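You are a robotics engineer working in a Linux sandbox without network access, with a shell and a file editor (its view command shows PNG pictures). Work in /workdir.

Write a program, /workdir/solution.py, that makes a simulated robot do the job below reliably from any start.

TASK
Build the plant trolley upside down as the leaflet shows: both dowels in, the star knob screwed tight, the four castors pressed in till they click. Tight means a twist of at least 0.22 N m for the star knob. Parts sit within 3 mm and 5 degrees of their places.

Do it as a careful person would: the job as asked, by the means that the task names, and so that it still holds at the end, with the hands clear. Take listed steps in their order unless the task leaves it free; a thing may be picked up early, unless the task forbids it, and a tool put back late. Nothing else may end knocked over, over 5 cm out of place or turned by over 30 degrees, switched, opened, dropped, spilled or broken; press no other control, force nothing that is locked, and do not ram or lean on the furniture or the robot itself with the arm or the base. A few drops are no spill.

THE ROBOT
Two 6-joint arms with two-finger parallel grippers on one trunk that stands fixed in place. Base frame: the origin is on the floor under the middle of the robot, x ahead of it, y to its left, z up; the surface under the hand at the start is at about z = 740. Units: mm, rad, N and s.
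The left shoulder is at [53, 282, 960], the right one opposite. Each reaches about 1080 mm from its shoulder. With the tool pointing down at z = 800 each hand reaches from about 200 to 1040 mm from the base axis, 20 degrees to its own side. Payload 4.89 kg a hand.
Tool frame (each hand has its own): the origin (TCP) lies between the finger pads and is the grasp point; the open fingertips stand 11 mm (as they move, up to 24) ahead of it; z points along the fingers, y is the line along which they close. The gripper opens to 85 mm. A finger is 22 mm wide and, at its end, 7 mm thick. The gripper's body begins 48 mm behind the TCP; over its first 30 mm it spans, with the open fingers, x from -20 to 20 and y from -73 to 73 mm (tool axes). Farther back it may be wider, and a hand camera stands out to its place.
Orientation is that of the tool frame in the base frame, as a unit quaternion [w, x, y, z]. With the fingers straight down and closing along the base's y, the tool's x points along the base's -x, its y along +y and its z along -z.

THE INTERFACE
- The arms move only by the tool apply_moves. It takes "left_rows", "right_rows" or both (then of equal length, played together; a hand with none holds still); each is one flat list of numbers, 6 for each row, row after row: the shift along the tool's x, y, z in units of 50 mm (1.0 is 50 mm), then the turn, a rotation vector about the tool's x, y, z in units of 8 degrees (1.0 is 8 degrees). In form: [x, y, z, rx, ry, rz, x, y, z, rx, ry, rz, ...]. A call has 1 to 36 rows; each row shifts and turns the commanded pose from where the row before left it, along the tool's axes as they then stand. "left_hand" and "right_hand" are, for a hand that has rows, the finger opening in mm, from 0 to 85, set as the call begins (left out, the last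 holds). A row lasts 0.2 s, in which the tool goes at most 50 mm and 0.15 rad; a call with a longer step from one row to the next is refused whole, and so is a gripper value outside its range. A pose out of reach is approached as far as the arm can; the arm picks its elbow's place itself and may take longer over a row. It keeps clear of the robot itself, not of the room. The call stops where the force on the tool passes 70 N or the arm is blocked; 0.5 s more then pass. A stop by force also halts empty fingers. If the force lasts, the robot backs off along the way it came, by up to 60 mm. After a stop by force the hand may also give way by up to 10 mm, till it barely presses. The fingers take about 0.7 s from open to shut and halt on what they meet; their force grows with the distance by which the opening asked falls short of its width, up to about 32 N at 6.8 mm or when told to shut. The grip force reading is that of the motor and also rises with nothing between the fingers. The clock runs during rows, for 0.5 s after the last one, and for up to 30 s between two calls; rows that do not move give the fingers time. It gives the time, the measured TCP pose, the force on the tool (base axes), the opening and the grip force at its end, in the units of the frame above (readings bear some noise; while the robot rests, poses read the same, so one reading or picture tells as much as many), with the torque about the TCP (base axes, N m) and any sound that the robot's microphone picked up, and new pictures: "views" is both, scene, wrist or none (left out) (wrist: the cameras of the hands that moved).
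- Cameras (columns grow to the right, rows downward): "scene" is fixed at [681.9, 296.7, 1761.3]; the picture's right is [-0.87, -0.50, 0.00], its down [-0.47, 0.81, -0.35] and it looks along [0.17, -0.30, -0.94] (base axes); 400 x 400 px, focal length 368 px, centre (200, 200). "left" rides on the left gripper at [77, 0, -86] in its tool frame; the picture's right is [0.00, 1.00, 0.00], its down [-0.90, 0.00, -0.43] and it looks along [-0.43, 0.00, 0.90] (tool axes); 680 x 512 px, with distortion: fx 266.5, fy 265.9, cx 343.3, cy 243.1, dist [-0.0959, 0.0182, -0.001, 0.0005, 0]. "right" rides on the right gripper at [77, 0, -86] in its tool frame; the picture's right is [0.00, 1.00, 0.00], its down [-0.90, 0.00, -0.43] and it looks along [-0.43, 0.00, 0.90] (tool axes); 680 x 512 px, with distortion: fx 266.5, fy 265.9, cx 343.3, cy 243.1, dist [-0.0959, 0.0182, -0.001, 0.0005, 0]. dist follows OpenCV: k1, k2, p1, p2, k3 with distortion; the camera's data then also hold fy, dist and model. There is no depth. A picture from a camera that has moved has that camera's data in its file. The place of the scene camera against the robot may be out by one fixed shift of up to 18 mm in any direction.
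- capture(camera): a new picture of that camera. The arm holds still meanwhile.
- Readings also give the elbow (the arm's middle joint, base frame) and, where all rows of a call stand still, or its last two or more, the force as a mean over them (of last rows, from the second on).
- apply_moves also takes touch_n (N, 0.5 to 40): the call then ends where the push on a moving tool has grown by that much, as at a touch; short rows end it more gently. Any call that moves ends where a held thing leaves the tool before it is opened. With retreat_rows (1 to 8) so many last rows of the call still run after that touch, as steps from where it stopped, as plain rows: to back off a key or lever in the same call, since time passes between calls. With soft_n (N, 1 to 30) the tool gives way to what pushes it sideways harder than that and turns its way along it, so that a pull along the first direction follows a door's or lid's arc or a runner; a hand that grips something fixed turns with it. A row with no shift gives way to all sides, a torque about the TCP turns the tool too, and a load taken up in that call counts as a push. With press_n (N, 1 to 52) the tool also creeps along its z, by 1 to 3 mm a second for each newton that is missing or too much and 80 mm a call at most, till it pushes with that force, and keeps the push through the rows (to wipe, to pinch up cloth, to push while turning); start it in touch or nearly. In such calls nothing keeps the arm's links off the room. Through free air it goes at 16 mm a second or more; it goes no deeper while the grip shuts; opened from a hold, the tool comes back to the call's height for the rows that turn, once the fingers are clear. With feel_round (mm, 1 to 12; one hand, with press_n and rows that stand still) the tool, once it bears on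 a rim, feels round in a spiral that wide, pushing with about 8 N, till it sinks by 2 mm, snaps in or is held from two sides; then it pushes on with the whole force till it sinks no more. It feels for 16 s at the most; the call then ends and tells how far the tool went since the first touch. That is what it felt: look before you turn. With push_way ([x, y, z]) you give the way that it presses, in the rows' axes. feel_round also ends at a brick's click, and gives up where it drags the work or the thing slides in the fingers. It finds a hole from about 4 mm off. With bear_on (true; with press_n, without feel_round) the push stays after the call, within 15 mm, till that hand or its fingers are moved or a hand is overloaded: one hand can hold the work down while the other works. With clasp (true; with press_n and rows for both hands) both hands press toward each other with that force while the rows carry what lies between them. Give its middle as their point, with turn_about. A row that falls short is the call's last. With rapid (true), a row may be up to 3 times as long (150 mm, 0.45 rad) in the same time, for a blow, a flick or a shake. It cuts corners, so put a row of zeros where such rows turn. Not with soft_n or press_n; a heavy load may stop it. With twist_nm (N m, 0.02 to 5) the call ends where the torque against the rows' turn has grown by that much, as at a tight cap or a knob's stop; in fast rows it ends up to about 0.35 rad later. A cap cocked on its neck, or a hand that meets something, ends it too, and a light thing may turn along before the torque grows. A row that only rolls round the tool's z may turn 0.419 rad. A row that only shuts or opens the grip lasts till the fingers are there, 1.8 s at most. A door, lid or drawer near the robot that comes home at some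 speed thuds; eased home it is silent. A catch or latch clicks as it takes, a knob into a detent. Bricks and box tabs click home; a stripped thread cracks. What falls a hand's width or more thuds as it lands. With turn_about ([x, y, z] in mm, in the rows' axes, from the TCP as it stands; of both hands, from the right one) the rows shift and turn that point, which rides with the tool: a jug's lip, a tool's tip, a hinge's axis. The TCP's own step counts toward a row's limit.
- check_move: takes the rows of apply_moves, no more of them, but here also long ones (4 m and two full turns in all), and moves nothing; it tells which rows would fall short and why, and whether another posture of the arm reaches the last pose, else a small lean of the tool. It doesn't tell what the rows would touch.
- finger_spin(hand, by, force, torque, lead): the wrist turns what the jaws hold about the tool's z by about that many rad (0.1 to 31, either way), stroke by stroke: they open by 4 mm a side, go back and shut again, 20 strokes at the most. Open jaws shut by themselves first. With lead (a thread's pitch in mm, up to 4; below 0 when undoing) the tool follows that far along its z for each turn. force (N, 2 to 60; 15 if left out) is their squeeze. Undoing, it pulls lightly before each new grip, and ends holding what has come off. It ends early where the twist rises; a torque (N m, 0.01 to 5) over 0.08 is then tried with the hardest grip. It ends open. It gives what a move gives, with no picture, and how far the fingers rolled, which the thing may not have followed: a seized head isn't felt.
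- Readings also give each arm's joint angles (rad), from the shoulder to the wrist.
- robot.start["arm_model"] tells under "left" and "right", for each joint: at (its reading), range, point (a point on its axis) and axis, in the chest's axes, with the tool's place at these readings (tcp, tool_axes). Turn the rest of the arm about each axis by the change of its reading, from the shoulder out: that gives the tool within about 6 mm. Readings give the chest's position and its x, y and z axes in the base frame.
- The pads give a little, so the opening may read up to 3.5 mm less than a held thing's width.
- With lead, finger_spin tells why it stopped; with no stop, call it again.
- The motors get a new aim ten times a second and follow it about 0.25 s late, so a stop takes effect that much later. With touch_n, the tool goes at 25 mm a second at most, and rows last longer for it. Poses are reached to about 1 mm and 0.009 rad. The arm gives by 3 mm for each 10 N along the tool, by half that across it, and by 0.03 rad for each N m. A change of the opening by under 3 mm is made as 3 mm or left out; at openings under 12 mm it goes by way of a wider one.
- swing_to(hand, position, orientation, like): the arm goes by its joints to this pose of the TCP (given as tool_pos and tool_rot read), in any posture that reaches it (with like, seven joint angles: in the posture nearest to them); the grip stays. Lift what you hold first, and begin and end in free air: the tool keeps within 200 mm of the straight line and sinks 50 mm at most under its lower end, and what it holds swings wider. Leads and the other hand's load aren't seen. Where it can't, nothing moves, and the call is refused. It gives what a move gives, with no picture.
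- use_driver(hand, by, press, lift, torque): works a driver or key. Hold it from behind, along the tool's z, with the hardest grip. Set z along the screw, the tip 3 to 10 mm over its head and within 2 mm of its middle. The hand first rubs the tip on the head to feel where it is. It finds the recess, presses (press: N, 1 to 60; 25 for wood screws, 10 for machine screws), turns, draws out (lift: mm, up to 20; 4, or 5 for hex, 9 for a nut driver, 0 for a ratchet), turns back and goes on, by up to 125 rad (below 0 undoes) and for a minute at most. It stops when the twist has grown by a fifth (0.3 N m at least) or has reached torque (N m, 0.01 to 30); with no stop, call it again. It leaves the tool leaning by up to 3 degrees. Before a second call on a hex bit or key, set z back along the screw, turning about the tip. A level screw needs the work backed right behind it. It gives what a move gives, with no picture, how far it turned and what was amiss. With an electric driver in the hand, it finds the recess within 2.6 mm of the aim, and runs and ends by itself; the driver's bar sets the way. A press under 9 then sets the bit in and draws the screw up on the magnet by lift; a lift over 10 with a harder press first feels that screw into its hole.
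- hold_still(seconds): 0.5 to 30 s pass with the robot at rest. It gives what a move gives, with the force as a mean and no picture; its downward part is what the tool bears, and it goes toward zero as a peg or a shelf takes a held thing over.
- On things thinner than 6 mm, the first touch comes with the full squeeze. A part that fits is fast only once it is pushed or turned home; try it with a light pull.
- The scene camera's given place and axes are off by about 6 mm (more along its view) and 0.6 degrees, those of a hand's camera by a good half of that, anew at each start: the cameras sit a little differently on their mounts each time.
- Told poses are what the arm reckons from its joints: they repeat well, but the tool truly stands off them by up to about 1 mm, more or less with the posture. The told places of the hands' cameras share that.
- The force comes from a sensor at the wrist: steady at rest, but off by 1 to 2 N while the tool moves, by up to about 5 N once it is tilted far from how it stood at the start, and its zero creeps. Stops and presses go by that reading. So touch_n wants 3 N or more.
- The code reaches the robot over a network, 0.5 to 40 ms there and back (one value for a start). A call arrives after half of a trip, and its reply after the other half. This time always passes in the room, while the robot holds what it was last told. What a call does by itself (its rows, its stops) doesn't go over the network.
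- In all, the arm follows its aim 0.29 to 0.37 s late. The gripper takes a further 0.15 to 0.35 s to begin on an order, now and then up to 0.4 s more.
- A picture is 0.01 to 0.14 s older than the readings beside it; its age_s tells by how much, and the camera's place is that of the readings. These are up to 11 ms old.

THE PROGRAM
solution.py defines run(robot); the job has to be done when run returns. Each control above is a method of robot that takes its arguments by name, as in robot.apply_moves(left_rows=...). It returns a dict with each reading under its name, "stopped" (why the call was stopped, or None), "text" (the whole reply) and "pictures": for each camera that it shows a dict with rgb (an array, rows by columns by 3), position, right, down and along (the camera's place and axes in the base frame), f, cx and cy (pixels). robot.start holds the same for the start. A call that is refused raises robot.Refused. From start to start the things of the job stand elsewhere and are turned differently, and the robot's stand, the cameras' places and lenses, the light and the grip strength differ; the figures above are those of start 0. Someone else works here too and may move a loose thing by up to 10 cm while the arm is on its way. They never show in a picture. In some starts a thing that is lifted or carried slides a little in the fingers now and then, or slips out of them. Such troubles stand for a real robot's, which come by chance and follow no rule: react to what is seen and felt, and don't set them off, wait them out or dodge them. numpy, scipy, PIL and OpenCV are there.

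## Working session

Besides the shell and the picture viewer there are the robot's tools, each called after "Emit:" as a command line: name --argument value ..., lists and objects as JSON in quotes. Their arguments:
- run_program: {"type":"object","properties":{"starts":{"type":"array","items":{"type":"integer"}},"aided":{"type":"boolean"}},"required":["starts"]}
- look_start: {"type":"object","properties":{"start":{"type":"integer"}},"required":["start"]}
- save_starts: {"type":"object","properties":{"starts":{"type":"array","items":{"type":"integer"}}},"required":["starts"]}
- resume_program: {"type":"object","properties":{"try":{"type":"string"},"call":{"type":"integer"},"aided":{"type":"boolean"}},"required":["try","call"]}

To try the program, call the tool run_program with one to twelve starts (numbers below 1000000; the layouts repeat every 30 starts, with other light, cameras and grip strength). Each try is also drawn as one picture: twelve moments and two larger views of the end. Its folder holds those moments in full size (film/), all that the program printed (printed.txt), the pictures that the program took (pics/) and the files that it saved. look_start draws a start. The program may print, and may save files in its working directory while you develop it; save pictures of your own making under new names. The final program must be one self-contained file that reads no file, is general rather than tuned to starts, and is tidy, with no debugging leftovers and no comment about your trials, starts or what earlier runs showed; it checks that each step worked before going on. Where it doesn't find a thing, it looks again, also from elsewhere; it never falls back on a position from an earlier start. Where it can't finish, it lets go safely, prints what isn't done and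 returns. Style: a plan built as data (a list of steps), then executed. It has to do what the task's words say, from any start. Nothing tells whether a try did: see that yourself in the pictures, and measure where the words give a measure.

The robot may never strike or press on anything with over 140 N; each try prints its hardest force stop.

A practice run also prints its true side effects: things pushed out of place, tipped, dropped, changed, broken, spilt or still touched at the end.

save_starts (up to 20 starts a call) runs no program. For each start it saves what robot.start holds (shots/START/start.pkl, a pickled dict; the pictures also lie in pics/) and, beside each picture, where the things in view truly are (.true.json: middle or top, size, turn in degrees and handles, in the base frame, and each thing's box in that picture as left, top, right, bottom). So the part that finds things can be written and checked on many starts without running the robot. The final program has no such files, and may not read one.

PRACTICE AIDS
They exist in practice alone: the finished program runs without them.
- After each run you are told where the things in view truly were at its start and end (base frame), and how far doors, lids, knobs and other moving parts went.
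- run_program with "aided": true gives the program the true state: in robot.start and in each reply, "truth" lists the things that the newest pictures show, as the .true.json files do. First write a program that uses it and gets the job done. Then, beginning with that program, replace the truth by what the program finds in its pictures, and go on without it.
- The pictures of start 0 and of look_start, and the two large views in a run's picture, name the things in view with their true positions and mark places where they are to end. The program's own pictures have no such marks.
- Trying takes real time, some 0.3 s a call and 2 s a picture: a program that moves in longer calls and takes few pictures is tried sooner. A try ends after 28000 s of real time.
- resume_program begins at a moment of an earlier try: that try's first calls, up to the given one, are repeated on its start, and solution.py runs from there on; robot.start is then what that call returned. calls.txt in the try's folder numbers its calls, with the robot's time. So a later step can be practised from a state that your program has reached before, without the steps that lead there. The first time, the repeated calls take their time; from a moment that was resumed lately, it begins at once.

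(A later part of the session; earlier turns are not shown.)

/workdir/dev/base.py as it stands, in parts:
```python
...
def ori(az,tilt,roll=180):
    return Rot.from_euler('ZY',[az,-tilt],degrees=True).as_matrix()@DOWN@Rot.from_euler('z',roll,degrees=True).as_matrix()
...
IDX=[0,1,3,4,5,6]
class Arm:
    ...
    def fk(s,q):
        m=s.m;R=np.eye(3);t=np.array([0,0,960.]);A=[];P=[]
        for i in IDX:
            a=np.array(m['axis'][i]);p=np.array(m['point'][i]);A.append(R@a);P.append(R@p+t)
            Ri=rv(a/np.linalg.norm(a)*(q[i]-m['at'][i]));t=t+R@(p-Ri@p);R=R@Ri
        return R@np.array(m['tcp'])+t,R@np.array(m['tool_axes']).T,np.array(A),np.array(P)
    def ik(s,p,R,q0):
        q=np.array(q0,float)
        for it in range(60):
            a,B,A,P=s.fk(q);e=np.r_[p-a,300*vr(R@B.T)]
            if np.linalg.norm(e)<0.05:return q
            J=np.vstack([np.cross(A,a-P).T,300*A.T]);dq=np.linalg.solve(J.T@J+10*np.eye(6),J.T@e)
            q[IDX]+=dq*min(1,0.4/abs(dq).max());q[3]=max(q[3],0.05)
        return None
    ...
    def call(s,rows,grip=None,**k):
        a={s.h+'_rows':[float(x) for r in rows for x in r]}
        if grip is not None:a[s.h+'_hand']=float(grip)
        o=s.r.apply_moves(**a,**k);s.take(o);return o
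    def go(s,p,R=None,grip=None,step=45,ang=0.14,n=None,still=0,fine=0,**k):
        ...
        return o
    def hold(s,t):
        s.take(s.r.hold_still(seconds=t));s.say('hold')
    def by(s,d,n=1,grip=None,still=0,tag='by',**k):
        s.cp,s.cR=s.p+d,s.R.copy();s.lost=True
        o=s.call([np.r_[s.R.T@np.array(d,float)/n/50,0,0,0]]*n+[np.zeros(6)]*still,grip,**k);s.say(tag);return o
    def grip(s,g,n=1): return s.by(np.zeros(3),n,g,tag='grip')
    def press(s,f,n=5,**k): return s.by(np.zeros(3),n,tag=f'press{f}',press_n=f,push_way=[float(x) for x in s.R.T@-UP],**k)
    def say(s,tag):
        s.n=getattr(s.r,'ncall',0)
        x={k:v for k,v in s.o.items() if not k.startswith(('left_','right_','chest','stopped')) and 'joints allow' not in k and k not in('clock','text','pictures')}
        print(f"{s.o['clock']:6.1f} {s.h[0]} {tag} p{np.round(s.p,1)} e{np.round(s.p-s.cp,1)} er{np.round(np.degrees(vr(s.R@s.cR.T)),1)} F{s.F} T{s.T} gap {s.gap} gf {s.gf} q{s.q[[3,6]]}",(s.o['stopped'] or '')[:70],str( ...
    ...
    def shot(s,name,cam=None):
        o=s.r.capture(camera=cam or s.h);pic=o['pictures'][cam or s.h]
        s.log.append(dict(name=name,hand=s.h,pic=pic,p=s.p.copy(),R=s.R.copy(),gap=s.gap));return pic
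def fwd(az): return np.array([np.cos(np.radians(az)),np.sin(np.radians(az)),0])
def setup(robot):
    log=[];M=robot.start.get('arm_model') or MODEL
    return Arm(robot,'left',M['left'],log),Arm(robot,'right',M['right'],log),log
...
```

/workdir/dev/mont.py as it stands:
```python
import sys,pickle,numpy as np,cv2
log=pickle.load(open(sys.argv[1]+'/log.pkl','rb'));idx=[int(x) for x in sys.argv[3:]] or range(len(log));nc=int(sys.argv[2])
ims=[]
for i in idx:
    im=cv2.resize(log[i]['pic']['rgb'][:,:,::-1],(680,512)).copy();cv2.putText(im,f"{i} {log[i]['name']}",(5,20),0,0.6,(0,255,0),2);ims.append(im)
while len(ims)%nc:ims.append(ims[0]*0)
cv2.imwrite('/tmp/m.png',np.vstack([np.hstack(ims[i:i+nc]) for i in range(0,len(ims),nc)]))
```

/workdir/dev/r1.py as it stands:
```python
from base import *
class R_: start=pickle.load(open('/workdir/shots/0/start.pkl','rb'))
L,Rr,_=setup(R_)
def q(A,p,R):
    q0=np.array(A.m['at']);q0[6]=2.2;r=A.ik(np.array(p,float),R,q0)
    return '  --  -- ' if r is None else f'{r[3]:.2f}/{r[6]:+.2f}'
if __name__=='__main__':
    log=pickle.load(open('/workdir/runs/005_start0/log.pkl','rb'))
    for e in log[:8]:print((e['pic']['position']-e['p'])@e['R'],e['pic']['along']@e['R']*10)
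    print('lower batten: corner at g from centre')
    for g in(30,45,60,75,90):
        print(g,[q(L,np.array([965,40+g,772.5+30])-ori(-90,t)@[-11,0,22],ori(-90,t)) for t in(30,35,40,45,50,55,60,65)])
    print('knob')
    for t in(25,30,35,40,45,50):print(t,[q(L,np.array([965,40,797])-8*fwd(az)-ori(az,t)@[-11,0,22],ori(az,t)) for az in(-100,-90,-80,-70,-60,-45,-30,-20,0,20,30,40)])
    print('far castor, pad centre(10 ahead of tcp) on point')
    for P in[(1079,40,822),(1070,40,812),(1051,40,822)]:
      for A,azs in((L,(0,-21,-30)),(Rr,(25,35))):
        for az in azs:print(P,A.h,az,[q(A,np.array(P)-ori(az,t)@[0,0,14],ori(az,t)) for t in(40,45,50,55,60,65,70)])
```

View /tmp/m.png

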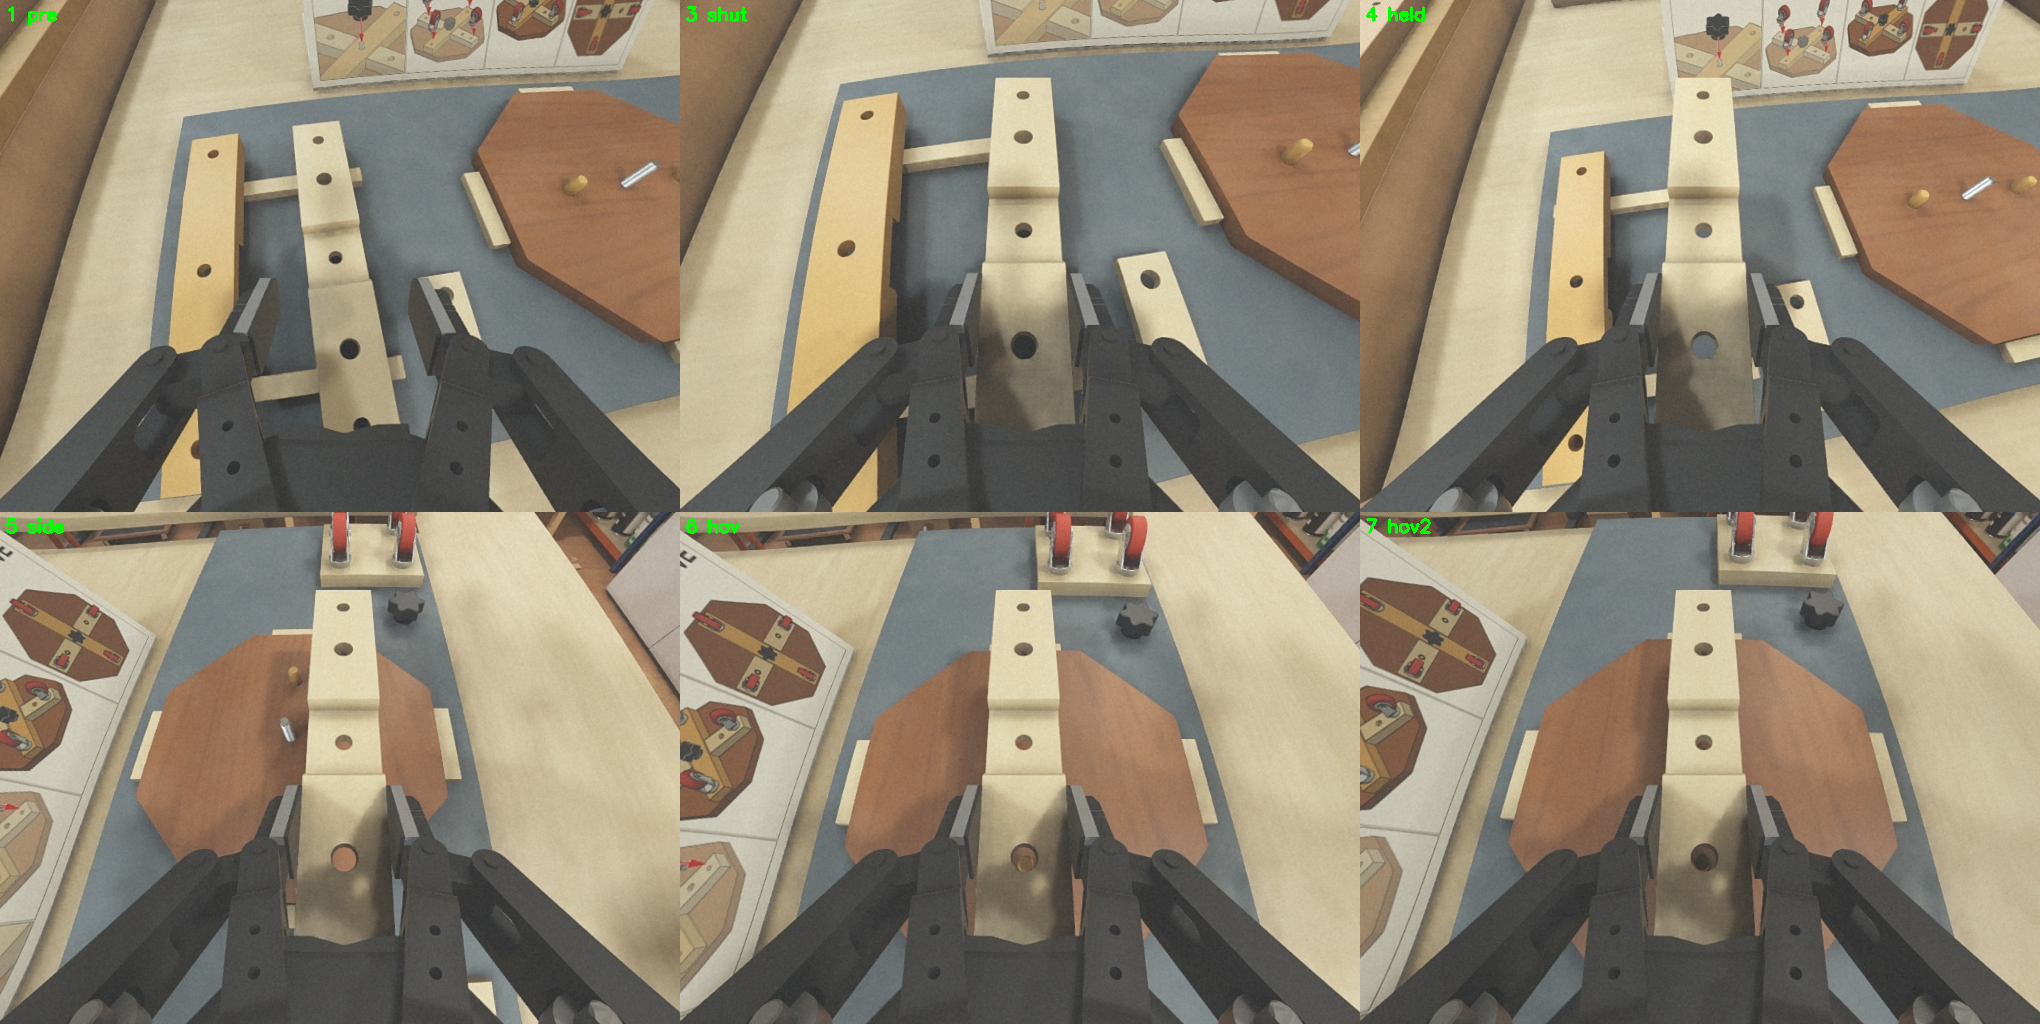

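```bash
cd /workdir && python3 - <<'E'
s=open('dev/base.py').read()
s=s.replace("    def hold(s,t):",'''    def glide(s,p,R,q6):
        p=np.array(p,float);q0=np.array(s.m['at']);q0[6]=q6;q1=s.ik(p,R,q0);qa=s.ik(s.p,s.R,s.q)
        if s.lost: s.cp,s.cR=s.p.copy(),s.R.copy();s.lost=False
        n=int(np.abs(q1-qa)[IDX].dot([22,20,12,7.5,7.5,7.5]))+1;rows=[]
        for i in range(1,n+1):
            a,B=s.fk(qa+(q1-qa)*i/n)[:2];B=Rot.from_matrix(B).as_matrix()
            if i==n:a,B=p,R
            rows+=s.rows(a,B);s.cp,s.cR=a,B
        for i in range(0,len(rows),36):s.call(rows[i:i+36])
        s.aimR=R;s.say('glide')
    def turn(s,c,deg,dz=0,n=8,grip=None,lead=0,**k):
        R=s.R;rel=R.T@(np.array(c)-s.p);ax=R.T@UP
        rows=[np.zeros(6)]*lead+[np.r_[ax*dz/n/50,ax*deg/n/8]]*n+[np.zeros(6)]
        o=s.call(rows,grip,turn_about=[float(x) for x in rel],**k);s.lost=True;s.cp,s.cR=s.p,R;s.say('turn');return o
    def hold(s,t):''')
open('dev/base.py','w').write(s)
E
tail -3 runs/009_start0/calls.txt; cat > dev/e6.py <<'E'
def run(robot):
    L,Rr,log=setup(robot)
    try:
        R=ori(0,35)
        L.glide([820,150,1020],R,-2.9);L.shot('swung')
        c=np.array([965-40.5,40,775]);t=c-R@[-11,0,21.5]
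        L.go(t+[0,45,60],R);L.shot('side')
        L.go(t+[0,0,45]);L.shot('hov')
        L.go(t+[0,0,24],step=15,still=2);L.shot('hov2')
        for k in range(6):
            L.by(-5*UP,3,still=2)
            if L.F[2]>6:break
        L.shot('down')
        L.press(15,5)
        L.by(6*UP);L.grip(56)
        L.by(70*UP,4,still=3);L.shot('after')
        L.glide([850,0,900],ori(-30,45),2.9)
        R=ori(-30,45);g=np.array([850,-130,759])-4*fwd(-30)-R@[-11,0,21.5]
        L.go(g+50*UP,R,grip=56);L.shot('knob')
        L.go(g,step=15,still=2)
        L.grip(0);L.shot('shut')
        L.by(80*UP,4,still=2);L.shot('held')
        t=g+[115,170,797-755]
        L.go(t+[-30,20,35]);L.shot('side')
        L.go(t+[0,0,35]);L.go(t+[0,0,4],step=15,still=2);L.shot('hov')
        for k in range(6):
            L.by(-2*UP,2,still=2)
            if L.F[2]>4:break
        L.shot('down')
    finally:
        pickle.dump(log,open('log.pkl','wb'))
E
cat dev/base.py dev/e6.py > solution.py; cd dev; python3 - <<'E'
from r1 import *
for az in(-30,-90+60*.5,-25,-35):
  for t in(40,45,50):
    R=ori(az,t);print(az,t,q(L,np.array([850,-130,759])-4*fwd(az)-R@[-11,0,21.5],R))
E
```

```text
87 112.0 s apply_moves
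88 112.0 s capture
89 113.7 s apply_moves
-30 40 1.02/+3.09
-30 45 1.07/+3.09
-30 50 1.11/+3.10
-60.0 40 0.97/+2.58
-60.0 45 1.02/+2.60
-60.0 50 1.05/+2.63
-25 40 1.01/+3.17
-25 45 1.06/+3.17
-25 50 1.09/+3.17
-35 40 1.03/+3.01
-35 45 1.08/+3.02
-35 50 1.11/+3.03
```

```bash
cd /workdir && python3 - <<'E'
s=open('dev/e6.py').read()
s=s.replace("L.glide([850,0,900],ori(-30,45),2.9)","L.glide([850,100,950],ori(-60,45),2.6)").replace("R=ori(-30,45);g=np.array([850,-130,759])-4*fwd(-30)","R=ori(-60,45);g=np.array([850,-130,758])-1*fwd(-60)")
s=s.replace("t=g+[115,170,797-755]","R=ori(-24,45);t=np.array([965,40,800])-1*fwd(-24)-R@[-11,0,21.5]").replace("L.go(t+[-30,20,35])","L.go(t+[-30,20,35],R)")
open('dev/e6.py','w').write(s)
E
cat dev/base.py dev/e6.py > solution.py
```

```text
(no output)
```

Emit:
resume_program --try "runs/009_start0" --call 89

```text
start 0: the program ran to its end; ended at 176 s after 38 calls; force stops 0; side effects: tro knob is still touched; picture: runs/010_start0/film.png
truly, at the start (base frame, mm): lower batten middle [935.0, 302.0, 774.0], turned 0.0 degrees; upper batten middle [935.0, 388.0, 774.0], turned 0.0 degrees; locating dowel middle [840.0, 230.0, 768.0], turned -90.0 degrees; locating dowel middle [900.0, 230.0, 768.0], turned -90.0 degrees; star knob middle [850.0, -130.0, 766.0], turned 0.0 degrees; stem castor middle [845.0, -224.0, 790.0], turned -90.0 degrees; stem castor middle [845.0, -309.0, 790.0], turned -90.0 degrees; stem castor middle [925.0, -224.0, 790.0], turned -90.0 degrees; stem castor middle [925.0, -309.0, 790.0], turned -90.0 degrees; seat cover middle [962.0, -519.0, 798.0], its own corners [[832.0, -636.0, 799.0], [1080.0, -641.0, 799.0], [1087.0, -409.0, 799.0], [839.0, -404.0, 799.0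]], 100% lying open; stool seat board middle [960.0, -520.0, 789.0], turned 0.0 degrees; trolley deck middle [965.0, 40.0, 776.0], turned -90.0 degrees
truly, at the end (base frame, mm): lower batten middle [965.0, 40.0, 779.0], turned -90.0 degrees; upper batten middle [965.0, 40.0, 779.0], turned -1.0 degrees; locating dowel middle [964.0, -20.0, 773.0], turned -80.0 degrees; star knob middle [964.0, 40.0, 807.0], turned 36.0 degrees; stem castor middle [845.0, -224.0, 790.0], turned -90.0 degrees; stem castor middle [845.0, -309.0, 790.0], turned -90.0 degrees; stem castor middle [925.0, -224.0, 790.0], turned -90.0 degrees; stem castor middle [925.0, -309.0, 790.0], turned -90.0 degrees; trolley deck middle [964.0, 40.0, 776.0], turned -90.0 degrees; trolley kit board middle [965.0, 40.0, 756.0], turned -90.0 degrees; trolley leaflet middle [1254.0, 88.0, 873.0], turned -90.0 degrees; seat cover middle [962.0, -519.0, 798.0], its own corners [[832.0, -636.0, 799.0], [1080.0, -641.0, 799.0], [1087.0, -409.0, 799.0], [839.0, -404.0, 799.0]], 100% lying open; stool seat board middle [960.0, -520.0, 789.0], turned 0.0 degrees
.6  41.3 815.2] e[0.2 0.  3.8] er[-0.1 -0.6 -0. ] F[-1.5  1.   9.1] T[ 0.06 -0.16  0.03] gap 39.9 gf 32.1 q[ 0.98 -2.87]  
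 138.0 l press15 p[922.2  40.8 813. ] e[-0.4 -0.5 -2.2] er[ 0.  -0.1  0. ] F[-4.  1. 12.] T[ 0.08 -0.26  0.05] gap 39.9 gf 31.8 q[ 0.98 -2.87]  
 138.9 l by p[922.5  40.5 810.9] e[ 0.3 -0.3 -8.1] er[-0.2  1.2 -0.2] F[-1.7 -2.4  0.4] T[ 0.13 -0.01 -0.04] gap 39.9 gf 31.3 q[ 0.97 -2.87]  
 140.2 l grip p[922.4  41.1 810.6] e[-0.1  0.6 -0.3] er[0. 0. 0.] F[ 1.2 -0.6 -0.5] T[ 0.11  0.06 -0.01] gap 56.4 gf 0.1 q[ 0.97 -2.88]  
 142.2 l by p[922.5  41.1 880.3] e[ 0.1  0.  -0.3] er[0. 0. 0.] F[ 0.2 -0.5  0. ] T[ 0.09  0.01 -0.01] gap 56.4 gf 0.2 q[ 0.96 -2.88]  
 156.1 l glide p[850.2  99.2 950.2] e[ 0.2 -0.8  0.2] er[ 0.  -0.2  0.2] F[ 0.2 -0.3  0.7] T[ 0.17  0.06 -0.07] gap 56.4 gf 0.0 q[1.36 2.32]  
 158.1 l go p[ 846.2 -123.6  830.5] e[ 0.4 -0.9 -0.5] er[ 0.2 -0.2  0.1] F[-0.9 -0.3  1.6] T[ 0.26 -0.01  0.04] gap 56.4 gf 0.0 q[1.02 2.6 ]  
 160.0 l go p[ 845.8 -123.6  780.8] e[ 0.  -0.9 -0.2] er[ 0.1 -0.1  0.1] F[ 0.7 -0.9  2.1] T[ 0.33  0.17 -0.07] gap 56.4 gf 0.2 q[1.   2.61]  
 161.9 l grip p[ 845.8 -123.7  780.8] e[ 0.  -0.1  0. ] er[ 0.1 -0.1  0.1] F[ 0.8 -0.7  2.2] T[ 0.32  0.18 -0.08] gap 35.7 gf 32.8 q[1.  2.6]  
 163.8 l by p[ 846.5 -123.3  860.4] e[ 0.7  0.4 -0.4] er[-0.1  0.1 -0.1] F[-0.3  0.1  1.2] T[ 0.18  0.03 -0.06] gap 35.7 gf 32.0 q[1.02 2.6 ]  
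 165.6 l go p[927.   63.4 858.8] e[-0.3 -0.   0.8] er[ 0.1 -0.  -0.2] F[-0.6 -0.5  0.3] T[ 0.12 -0.07  0.01] gap 35.7 gf 31.8 q[1.16 2.99]  
 166.5 l go p[956.3  43.3 858.4] e[-1.  -0.1  0.4] er[ 0.2 -0.  -0.3] F[-0.3 -0.9 -0.4] T[ 0.15 -0.06  0.04] gap 35.7 gf 31.3 q[0.99 3.  ]  
 168.2 l go p[957.3  43.3 827.2] e[-0.  -0.1  0.2] er[ 0.2 -0.  -0.3] F[-0.7  0.3  0.6] T[ 0.09 -0.05 -0.08] gap 35.7 gf 31.9 q[0.98 3.  ]  
 169.7 l by p[957.4  43.1 825. ] e[ 0.1 -0.2 -0.2] er[0. 0. 0.] F[ 0.  -0.1  0.1] T[ 0.12 -0.01 -0.05] gap 35.7 gf 32.0 q[0.98 3.  ]  
 171.2 l by p[957.4  43.1 823.1] e[0.  0.  0.1] er[0. 0. 0.] F[ 0.1  0.  -0.4] T[ 0.07 -0.02 -0.07] gap 35.7 gf 31.7 q[0.98 3.  ]  
 172.7 l by p[957.1  43.3 821.2] e[-0.3  0.2  0.1] er[-0.1  0.  -0. ] F[0.3 0.3 0.4] T[ 0.09  0.09 -0.06] gap 35.7 gf 31.9 q[0.98 3.  ]  
 174.1 l by p[957.   43.3 821.2] e[-0.1  0.   2. ] er[0. 0. 0.] F[ 0.8 -0.5  3.8] T[ 0.14  0.11 -0.02] gap 35.7 gf 31.9 q[0.98 3.  ]  
 175.6 l by p[957.   43.4 821.2] e[0.  0.1 2. ] er[-0.  -0.1  0. ] F[0.7 0.  7. ] T[ 0.1   0.17 -0.1 ] gap 35.7 gf 32.4 q[0.98 3.  ]
```

```bash
cd /workdir && rm -f /tmp/m.png; cat runs/010_start0/printed.txt | head -16|cut -c1-170; tail -2 runs/010_start0/calls.txt; python3 dev/mont.py runs/010_start0 3 1 5 6 7 9 11
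```

```text
 126.7 l glide p[ 820.6  151.1 1020.7] e[0.6 1.1 0.7] er[ 0.  -0.3  0.3] F[ 1.3 -0.2 -0.6] T[ 0.05  0.21 -0.03] gap 39.9 gf 31.6 q[ 1.44 -2.97]  
 128.6 l go p[922.1  86.  859.6] e[0.9 1.  0.7] er[ 0.  -0.2  0.3] F[ 0.5 -1.  -1.4] T[0.17 0.06 0.03] gap 39.9 gf 31.4 q[ 1.07 -2.92]  
 129.7 l go p[922.1  41.1 844.3] e[0.9 1.1 0.4] er[ 0.  -0.1  0.3] F[ 0.3  0.1 -1.2] T[ 0.03  0.06 -0.03] gap 39.9 gf 31.1 q[ 0.97 -2.88]  
 131.2 l go p[922.2  41.4 823.5] e[1.  1.4 0.6] er[ 0.  -0.   0.3] F[ 1.3  0.2 -0.3] T[ 0.02  0.2  -0.05] gap 39.9 gf 31.8 q[ 0.97 -2.88]  
 133.0 l by p[922.6  41.4 818.6] e[0.4 0.  0.1] er[0. 0. 0.] F[ 0.1 -0.2 -0.4] T[0.07 0.05 0.  ] gap 39.9 gf 32.0 q[ 0.97 -2.88]  
 134.6 l by p[922.4  41.3 816.4] e[-0.2 -0.1  2.8] er[ 0.1 -0.5  0.1] F[-0.4  0.8  4.8] T[ 0.02  0.01 -0.02] gap 39.9 gf 31.4 q[ 0.98 -2.88]  
 136.3 l by p[922.6  41.3 815.2] e[0.2 0.  3.8] er[-0.1 -0.6 -0. ] F[-1.5  1.   9.1] T[ 0.06 -0.16  0.03] gap 39.9 gf 32.1 q[ 0.98 -2.87]  
 138.0 l press15 p[922.2  40.8 813. ] e[-0.4 -0.5 -2.2] er[ 0.  -0.1  0. ] F[-4.  1. 12.] T[ 0.08 -0.26  0.05] gap 39.9 gf 31.8 q[ 0.98 -2.87]  
 138.9 l by p[922.5  40.5 810.9] e[ 0.3 -0.3 -8.1] er[-0.2  1.2 -0.2] F[-1.7 -2.4  0.4] T[ 0.13 -0.01 -0.04] gap 39.9 gf 31.3 q[ 0.97 -2.87]  
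 140.2 l grip p[922.4  41.1 810.6] e[-0.1  0.6 -0.3] er[0. 0. 0.] F[ 1.2 -0.6 -0.5] T[ 0.11  0.06 -0.01] gap 56.4 gf 0.1 q[ 0.97 -2.88]  
 142.2 l by p[922.5  41.1 880.3] e[ 0.1  0.  -0.3] er[0. 0. 0.] F[ 0.2 -0.5  0. ] T[ 0.09  0.01 -0.01] gap 56.4 gf 0.2 q[ 0.96 -2.88]  
 156.1 l glide p[850.2  99.2 950.2] e[ 0.2 -0.8  0.2] er[ 0.  -0.2  0.2] F[ 0.2 -0.3  0.7] T[ 0.17  0.06 -0.07] gap 56.4 gf 0.0 q[1.36 2.32]  
 158.1 l go p[ 846.2 -123.6  830.5] e[ 0.4 -0.9 -0.5] er[ 0.2 -0.2  0.1] F[-0.9 -0.3  1.6] T[ 0.26 -0.01  0.04] gap 56.4 gf 0.0 q[1.02 2.6 ]  
 160.0 l go p[ 845.8 -123.6  780.8] e[ 0.  -0.9 -0.2] er[ 0.1 -0.1  0.1] F[ 0.7 -0.9  2.1] T[ 0.33  0.17 -0.07] gap 56.4 gf 0.2 q[1.   2.61]  
 161.9 l grip p[ 845.8 -123.7  780.8] e[ 0.  -0.1  0. ] er[ 0.1 -0.1  0.1] F[ 0.8 -0.7  2.2] T[ 0.32  0.18 -0.08] gap 35.7 gf 32.8 q[1.  2.6]  
 163.8 l by p[ 846.5 -123.3  860.4] e[ 0.7  0.4 -0.4] er[-0.1  0.1 -0.1] F[-0.3  0.1  1.2] T[ 0.18  0.03 -0.06] gap 35.7 gf 32.0 q[1.02 2.6 ]  
126 175.6 s apply_moves
127 175.7 s capture
```

View /tmp/m.png

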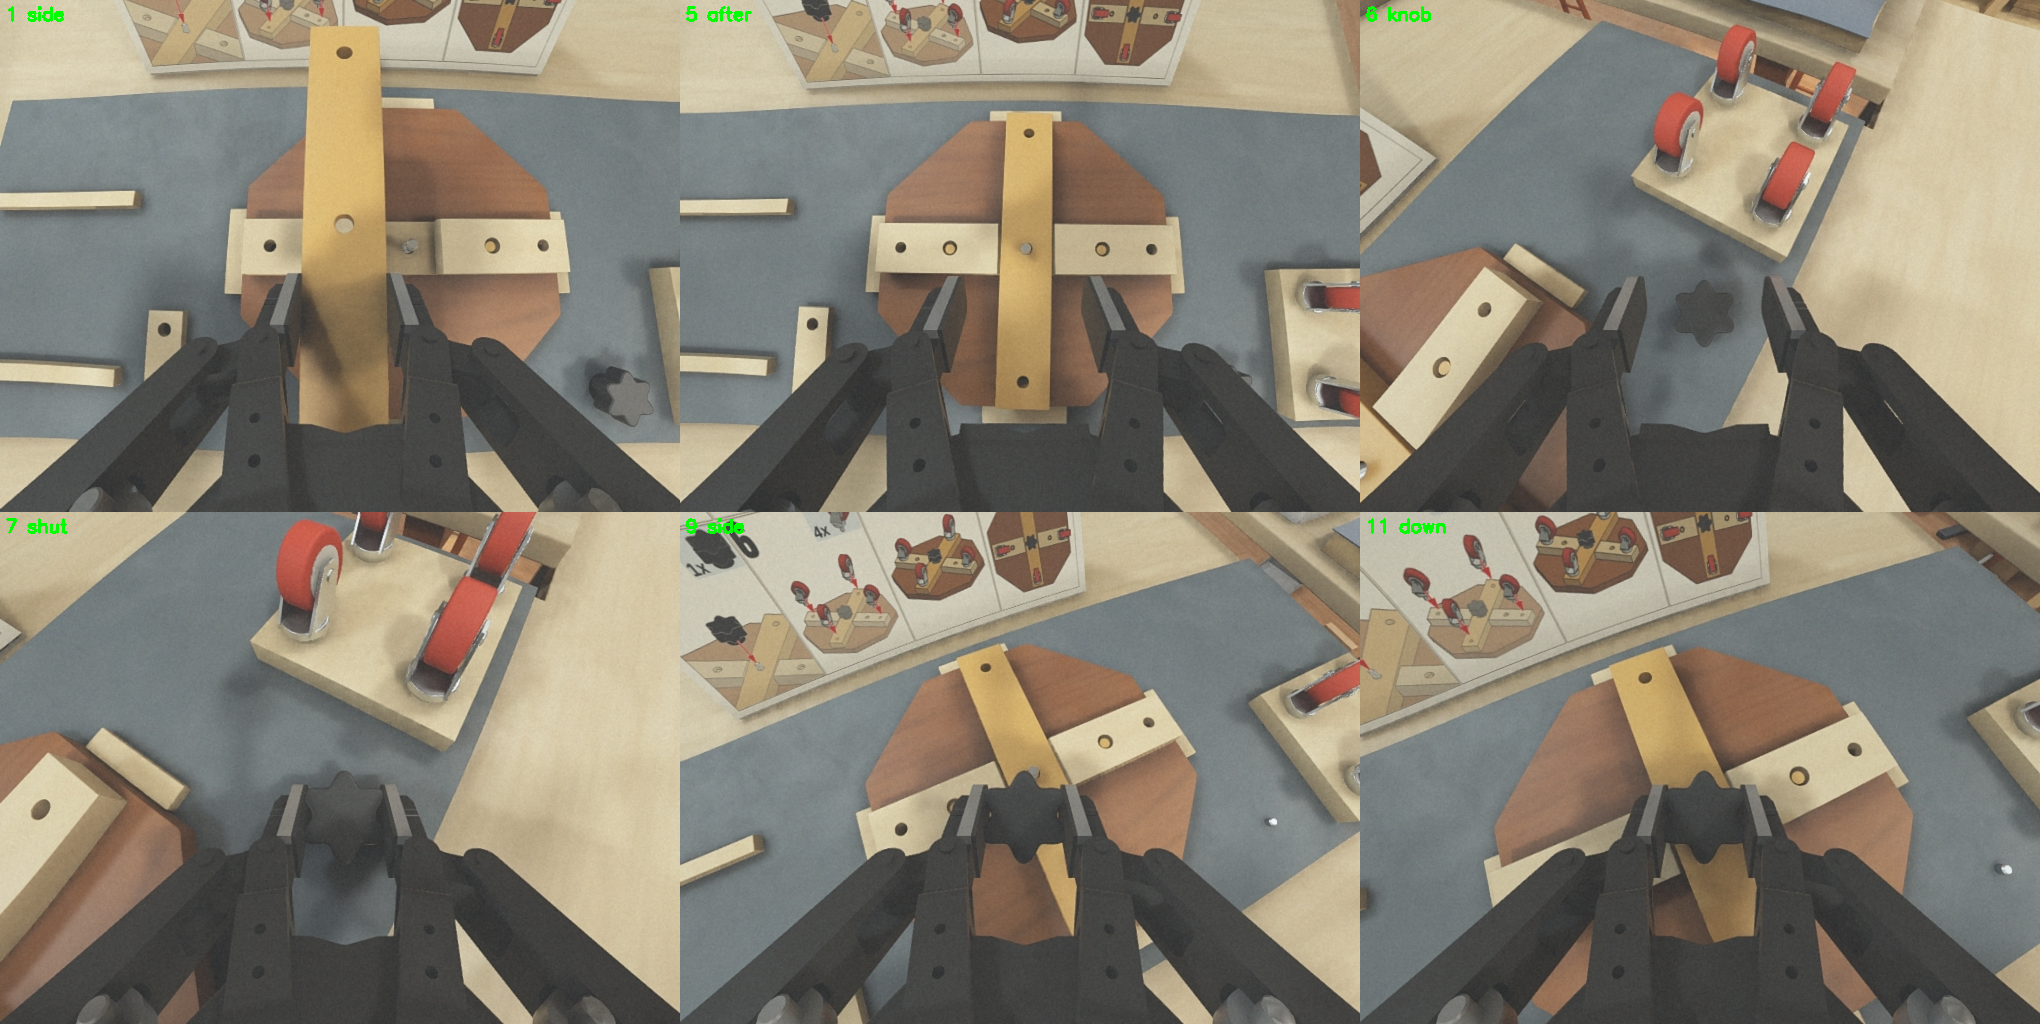

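```bash
cd /workdir && cat > dev/e7.py <<'E'
def run(robot):
    L,Rr,log=setup(robot)
    try:
        c=np.array([964.5,40,810]);z0=L.p[2]
        L.turn(c,-60)
        L.by(4*UP,2,still=2)
        L.by(3*UP,2,still=2)
        L.by(-3*UP,2,still=2)
        L.grip(54,2);L.shot('first')
        L.turn(c,60);L.by(0*UP,still=1)
        for k in range(30):
            L.grip(0)
            o=L.turn(c,-60,dz=-0.2,n=10,twist_nm=0.2)
            if o['stopped']:break
            L.turn(c,60,grip=54,lead=4)
        L.hold(.5)
        L.shot('end')
    finally:
        pickle.dump(log,open('log.pkl','wb'))
E
cat dev/base.py dev/e7.py > solution.py
```

```text
(no output)
```

Emit:
resume_program --try "runs/010_start0" --call 127

```text
start 0: the program ran to its end; ended at 372 s after 75 calls; force stops 0; side effects: tro knob is still touched; picture: runs/011_start0/film.png
truly, at the start (base frame, mm): lower batten middle [935.0, 302.0, 774.0], turned 0.0 degrees; upper batten middle [935.0, 388.0, 774.0], turned 0.0 degrees; locating dowel middle [840.0, 230.0, 768.0], turned -90.0 degrees; locating dowel middle [900.0, 230.0, 768.0], turned -90.0 degrees; star knob middle [850.0, -130.0, 766.0], turned 0.0 degrees; stem castor middle [845.0, -224.0, 790.0], turned -90.0 degrees; stem castor middle [845.0, -309.0, 790.0], turned -90.0 degrees; stem castor middle [925.0, -224.0, 790.0], turned -90.0 degrees; stem castor middle [925.0, -309.0, 790.0], turned -90.0 degrees; seat cover middle [962.0, -519.0, 798.0], its own corners [[832.0, -636.0, 799.0], [1080.0, -641.0, 799.0], [1087.0, -409.0, 799.0], [839.0, -404.0, 799.0]], 100% lying open; stool seat board middle [960.0, -520.0, 789.0], turned 0.0 degrees; trolley deck middle [965.0, 40.0, 776.0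], turned -90.0 degrees
truly, at the end (base frame, mm): lower batten middle [965.0, 39.0, 779.0], turned -92.0 degrees; upper batten middle [965.0, 39.0, 779.0], turned -3.0 degrees; locating dowel middle [963.0, -21.0, 773.0], turned -82.0 degrees; locating dowel middle [966.0, 100.0, 773.0], turned -81.0 degrees; star knob middle [965.0, 40.0, 802.0], turned 95.0 degrees; stem castor middle [845.0, -224.0, 790.0], turned -90.0 degrees; stem castor middle [845.0, -309.0, 790.0], turned -90.0 degrees; stem castor middle [925.0, -224.0, 790.0], turned -90.0 degrees; stem castor middle [925.0, -309.0, 790.0], turned -90.0 degrees; trolley deck middle [965.0, 40.0, 776.0], turned -92.0 degrees; trolley kit board middle [965.0, 40.0, 756.0], turned -90.0 degrees; trolley leaflet middle [1254.0, 88.0, 873.0], turned -90.0 degrees; seat cover middle [962.0, -519.0, 798.0], its own corners [[832.0, -636.0, 799.0], [1080.0, -641.0, 799.0], [1087.0, -409.0, 799.0], [839.0, -404.0, 799.0]], 100% lying open; stool seat board middle [960.0, -520.0, 789.0], turned 0.0 degrees
.2] er[0. 0. 0.] F[-0.4 -0.8  1.9] T[ 0.17  0.12 -0.05] gap 35.7 gf 31.1 q[0.98 2.99]  
 328.3 l turn p[963.8  46.9 822. ] e[0. 0. 0.] er[ -0.3   0.2 -60.3] F[-0.8 -0.8  5. ] T[ 0.35 -0.04  0.02] gap 35.7 gf 31.7 q[0.39 1.81]  
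 332.1 l turn p[957.9  42.7 821.6] e[0. 0. 0.] er[-0.3 -0.1 60.4] F[ 0.6 -0.7  1.1] T[ 0.18  0.12 -0.02] gap 54.3 gf 0.1 q[0.98 3.  ]  
 334.1 l grip p[957.9  43.  821.7] e[0.  0.3 0.1] er[ 0.1 -0.   0. ] F[-0.2  0.3  1.3] T[ 0.09  0.05 -0.06] gap 35.7 gf 31.5 q[0.98 3.  ]  
 336.9 l turn p[963.8  46.6 821.8] e[0. 0. 0.] er[ -0.1   0.  -59.9] F[-1.6 -0.6  2.1] T[ 0.37 -0.09  0.05] gap 35.7 gf 31.2 q[0.41 1.82]  
 340.6 l turn p[958.3  42.4 821.4] e[0. 0. 0.] er[ 0.1 -0.2 59.7] F[-0.1  0.2  0.8] T[ 0.09  0.03 -0.08] gap 54.3 gf 0.1 q[0.98 2.99]  
 342.7 l grip p[958.3  42.2 821.4] e[ 0.  -0.2  0. ] er[0. 0. 0.] F[0.1 0.4 0.8] T[ 0.07  0.01 -0.11] gap 35.7 gf 31.3 q[0.98 2.99]  
 345.6 l turn p[963.6  46.4 821.4] e[0. 0. 0.] er[ -0.1   0.  -60. ] F[-0.8 -0.6  2.4] T[ 0.36 -0.02 -0.01] gap 35.7 gf 32.4 q[0.41 1.81]  
 349.2 l turn p[958.4  43.6 822. ] e[0. 0. 0.] er[ 0.2  0.  59.8] F[ 0.6 -0.7  0.5] T[ 0.17  0.06 -0.03] gap 54.3 gf 0.0 q[0.98 2.99]  
 350.7 l grip p[958.1  42.4 821.9] e[-0.3 -1.2 -0.1] er[ 0.   0.1 -0. ] F[0.4 0.4 1.7] T[ 0.15  0.16 -0.09] gap 35.7 gf 32.0 q[0.98 2.99]  
 353.6 l turn p[963.6  47.  821.9] e[0. 0. 0.] er[ -0.1  -0.  -59.9] F[ 1.6 -1.6  2.6] T[ 0.33 -0.01 -0.04] gap 35.7 gf 31.2 q[0.41 1.81]  
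 357.5 l turn p[957.8  43.1 821.8] e[0. 0. 0.] er[-0.3 -0.1 60. ] F[-0.3  0.   1.5] T[ 0.13  0.09 -0.03] gap 54.3 gf 0.0 q[0.99 3.  ]  
 359.4 l grip p[957.7  43.  821.9] e[-0.1 -0.1  0.1] er[0.1 0.  0.2] F[-0.5 -0.3  1.9] T[0.21 0.1  0.01] gap 35.7 gf 31.3 q[0.99 3.  ]  
 362.2 l turn p[964.   47.2 821.8] e[0. 0. 0.] er[ -0.2   0.1 -60.2] F[-3.4 -1.1  2.1] T[ 0.42 -0.03  0.  ] gap 35.7 gf 32.1 q[0.39 1.81]  
 365.9 l turn p[958.3  43.4 821.4] e[0. 0. 0.] er[ 0.3 -0.  60.1] F[ 0.3 -0.6  1.6] T[0.21 0.13 0.02] gap 54.3 gf 0.0 q[0.99 2.99]  
 367.8 l grip p[958.2  43.1 821.7] e[-0.1 -0.3  0.3] er[0. 0. 0.] F[ 0.4 -0.8  1.7] T[0.22 0.19 0.01] gap 35.7 gf 30.8 q[0.99 2.99]  
 370.9 l turn p[963.8  46.9 821.6] e[0. 0. 0.] er[  0.    0.1 -60.1] F[-2.5 -0.5  2.3] T[ 0.36 -0.15  0.11] gap 35.7 gf 31.5 q[0.4  1.81] stopped in row 11 (left hand): the torque grew by the amount asked; th 
 371.9 l hold p[963.8  46.9 821.6] e[0. 0. 0.] er[  0.    0.1 -60.1] F[-2.8 -0.9  2.3] T[ 0.37 -0.16  0.12] gap 35.7 gf 31.1 q[0.4  1.81]
```

```bash
cd /workdir && cat runs/011_start0/printed.txt | sed 's/ e\[[^]]*\] er\[[^]]*\]//' | awk 'NR<14 || /turn.*gap 3/' | cut -c1-250; tail -2 runs/011_start0/calls.txt
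```

```text
 178.2 l turn p[963.6  47.7 821. ] F[-3.6 -1.4 10.6] T[ 0.3   0.01 -0.02] gap 35.7 gf 31.9 q[0.41 1.83]  
 179.6 l by p[963.6  47.7 821.1] F[-0.4 -0.8  2.4] T[ 0.27 -0.08 -0.01] gap 35.7 gf 31.7 q[0.41 1.83]  
 181.1 l by p[963.4  47.4 821.5] F[-0.4 -0.4 -6.2] T[ 0.32 -0.02 -0.02] gap 35.7 gf 31.4 q[0.41 1.83]  
 182.6 l by p[963.8  47.9 821.1] F[ 1.7  0.3 -1.9] T[ 0.16 -0.03 -0.05] gap 35.7 gf 31.6 q[0.41 1.83]  
 184.1 l grip p[963.8  47.8 821.5] F[-0.4  0.   1.3] T[ 0.19 -0.04 -0.03] gap 54.3 gf 0.0 q[0.41 1.83]  
 186.6 l turn p[957.   43.8 822. ] F[0.2 0.5 0.5] T[ 0.05  0.05 -0.13] gap 54.3 gf 0.0 q[0.99 3.  ]  
 187.7 l by p[957.   43.8 821.9] F[0.3 0.5 0.4] T[ 0.04  0.04 -0.13] gap 54.3 gf 0.0 q[0.99 3.  ]  
 189.1 l grip p[957.   43.8 822. ] F[-0.3  0.1  0.4] T[ 0.07  0.03 -0.11] gap 35.7 gf 32.0 q[0.99 3.  ]  
 192.4 l turn p[964.1  48.4 821.7] F[-1.1  0.2  2.2] T[ 0.25 -0.04  0.  ] gap 35.7 gf 31.7 q[0.4  1.82]  
 196.4 l turn p[956.8  44.1 821.2] F[ 0.4 -0.5  0.5] T[ 0.14  0.04 -0.02] gap 54.3 gf 0.1 q[0.99 3.  ]  
 198.5 l grip p[956.7  44.1 821.3] F[ 0.1 -0.4  1.1] T[ 0.15  0.07 -0.01] gap 35.7 gf 32.4 q[0.99 3.  ]  
 201.4 l turn p[964.2  48.7 821.2] F[-0.5 -0.3  2.7] T[ 0.32 -0.04  0.  ] gap 35.7 gf 31.6 q[0.4  1.82]  
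 205.3 l turn p[957.5  43.9 821.6] F[0.  0.  0.5] T[ 0.1   0.01 -0.06] gap 54.3 gf 0.1 q[0.99 3.  ]  
 210.2 l turn p[964.   48.1 821.8] F[-0.3  0.2  2.6] T[ 0.26 -0.09  0.04] gap 35.7 gf 31.3 q[0.4  1.82]  
 218.7 l turn p[963.9  48.8 822. ] F[ 1.3 -0.2  5.5] T[ 0.3   0.03 -0.03] gap 35.7 gf 31.6 q[0.41 1.82]  
 226.9 l turn p[963.   48.2 821.7] F[-0.5  0.2  2.3] T[ 0.22 -0.03  0.01] gap 35.7 gf 31.8 q[0.41 1.82]  
 234.9 l turn p[963.   47.8 822.2] F[ 1.1 -1.9  6.2] T[0.4  0.14 0.09] gap 35.7 gf 32.1 q[0.41 1.82]  
 244.6 l turn p[963.2  47.2 821.8] F[-0.6 -1.4  2.6] T[ 0.44 -0.03  0.  ] gap 35.7 gf 31.1 q[0.41 1.82]  
 253.2 l turn p[963.3  47.2 821.7] F[ 1.2 -1.5  1.7] T[ 0.17 -0.06  0.  ] gap 35.7 gf 31.5 q[0.41 1.81]  
 261.2 l turn p[963.5  46.9 822.2] F[-2.1 -0.6  5.6] T[ 0.3   0.02 -0.03] gap 35.7 gf 32.1 q[0.41 1.81]  
 269.2 l turn p[964.2  47.1 821.9] F[ 0.1 -0.6  4.1] T[ 0.26 -0.01  0.02] gap 35.7 gf 31.9 q[0.4  1.82]  
 278.1 l turn p[964.3  47.3 822. ] F[-1.4 -1.5  2.1] T[ 0.44  0.   -0.03] gap 35.7 gf 31.8 q[0.39 1.81]  
 286.1 l turn p[964.   47.1 822.2] F[-0.4 -0.3  2.2] T[ 0.26 -0.02  0.01] gap 35.7 gf 32.3 q[0.4  1.82]  
 294.3 l turn p[963.8  47.5 822.2] F[0.4 0.  5.2] T[ 0.28  0.   -0.04] gap 35.7 gf 31.5 q[0.38 1.81]  
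 302.8 l turn p[963.7  46.9 821.8] F[ 0.9 -0.7  5.2] T[ 0.28  0.17 -0.05] gap 35.7 gf 31.6 q[0.39 1.81]  
 311.2 l turn p[963.8  46.6 822. ] F[-0.4 -1.   2.1] T[ 0.38 -0.04  0.01] gap 35.7 gf 31.4 q[0.39 1.81]  
 320.1 l turn p[963.8  46.7 822. ] F[-0.6 -1.1  4.4] T[ 0.36  0.01 -0.04] gap 35.7 gf 31.6 q[0.39 1.81]  
 328.3 l turn p[963.8  46.9 822. ] F[-0.8 -0.8  5. ] T[ 0.35 -0.04  0.02] gap 35.7 gf 31.7 q[0.39 1.81]  
 336.9 l turn p[963.8  46.6 821.8] F[-1.6 -0.6  2.1] T[ 0.37 -0.09  0.05] gap 35.7 gf 31.2 q[0.41 1.82]  
 345.6 l turn p[963.6  46.4 821.4] F[-0.8 -0.6  2.4] T[ 0.36 -0.02 -0.01] gap 35.7 gf 32.4 q[0.41 1.81]  
 353.6 l turn p[963.6  47.  821.9] F[ 1.6 -1.6  2.6] T[ 0.33 -0.01 -0.04] gap 35.7 gf 31.2 q[0.41 1.81]  
 362.2 l turn p[964.   47.2 821.8] F[-3.4 -1.1  2.1] T[ 0.42 -0.03  0.  ] gap 35.7 gf 32.1 q[0.39 1.81]  
 370.9 l turn p[963.8  46.9 821.6] F[-2.5 -0.5  2.3] T[ 0.36 -0.15  0.11] gap 35.7 gf 31.5 q[0.4  1.81] stopped in row 11 (left hand): the torque grew by the amount asked; th 
201 371.9 s hold_still
202 372.0 s capture
```

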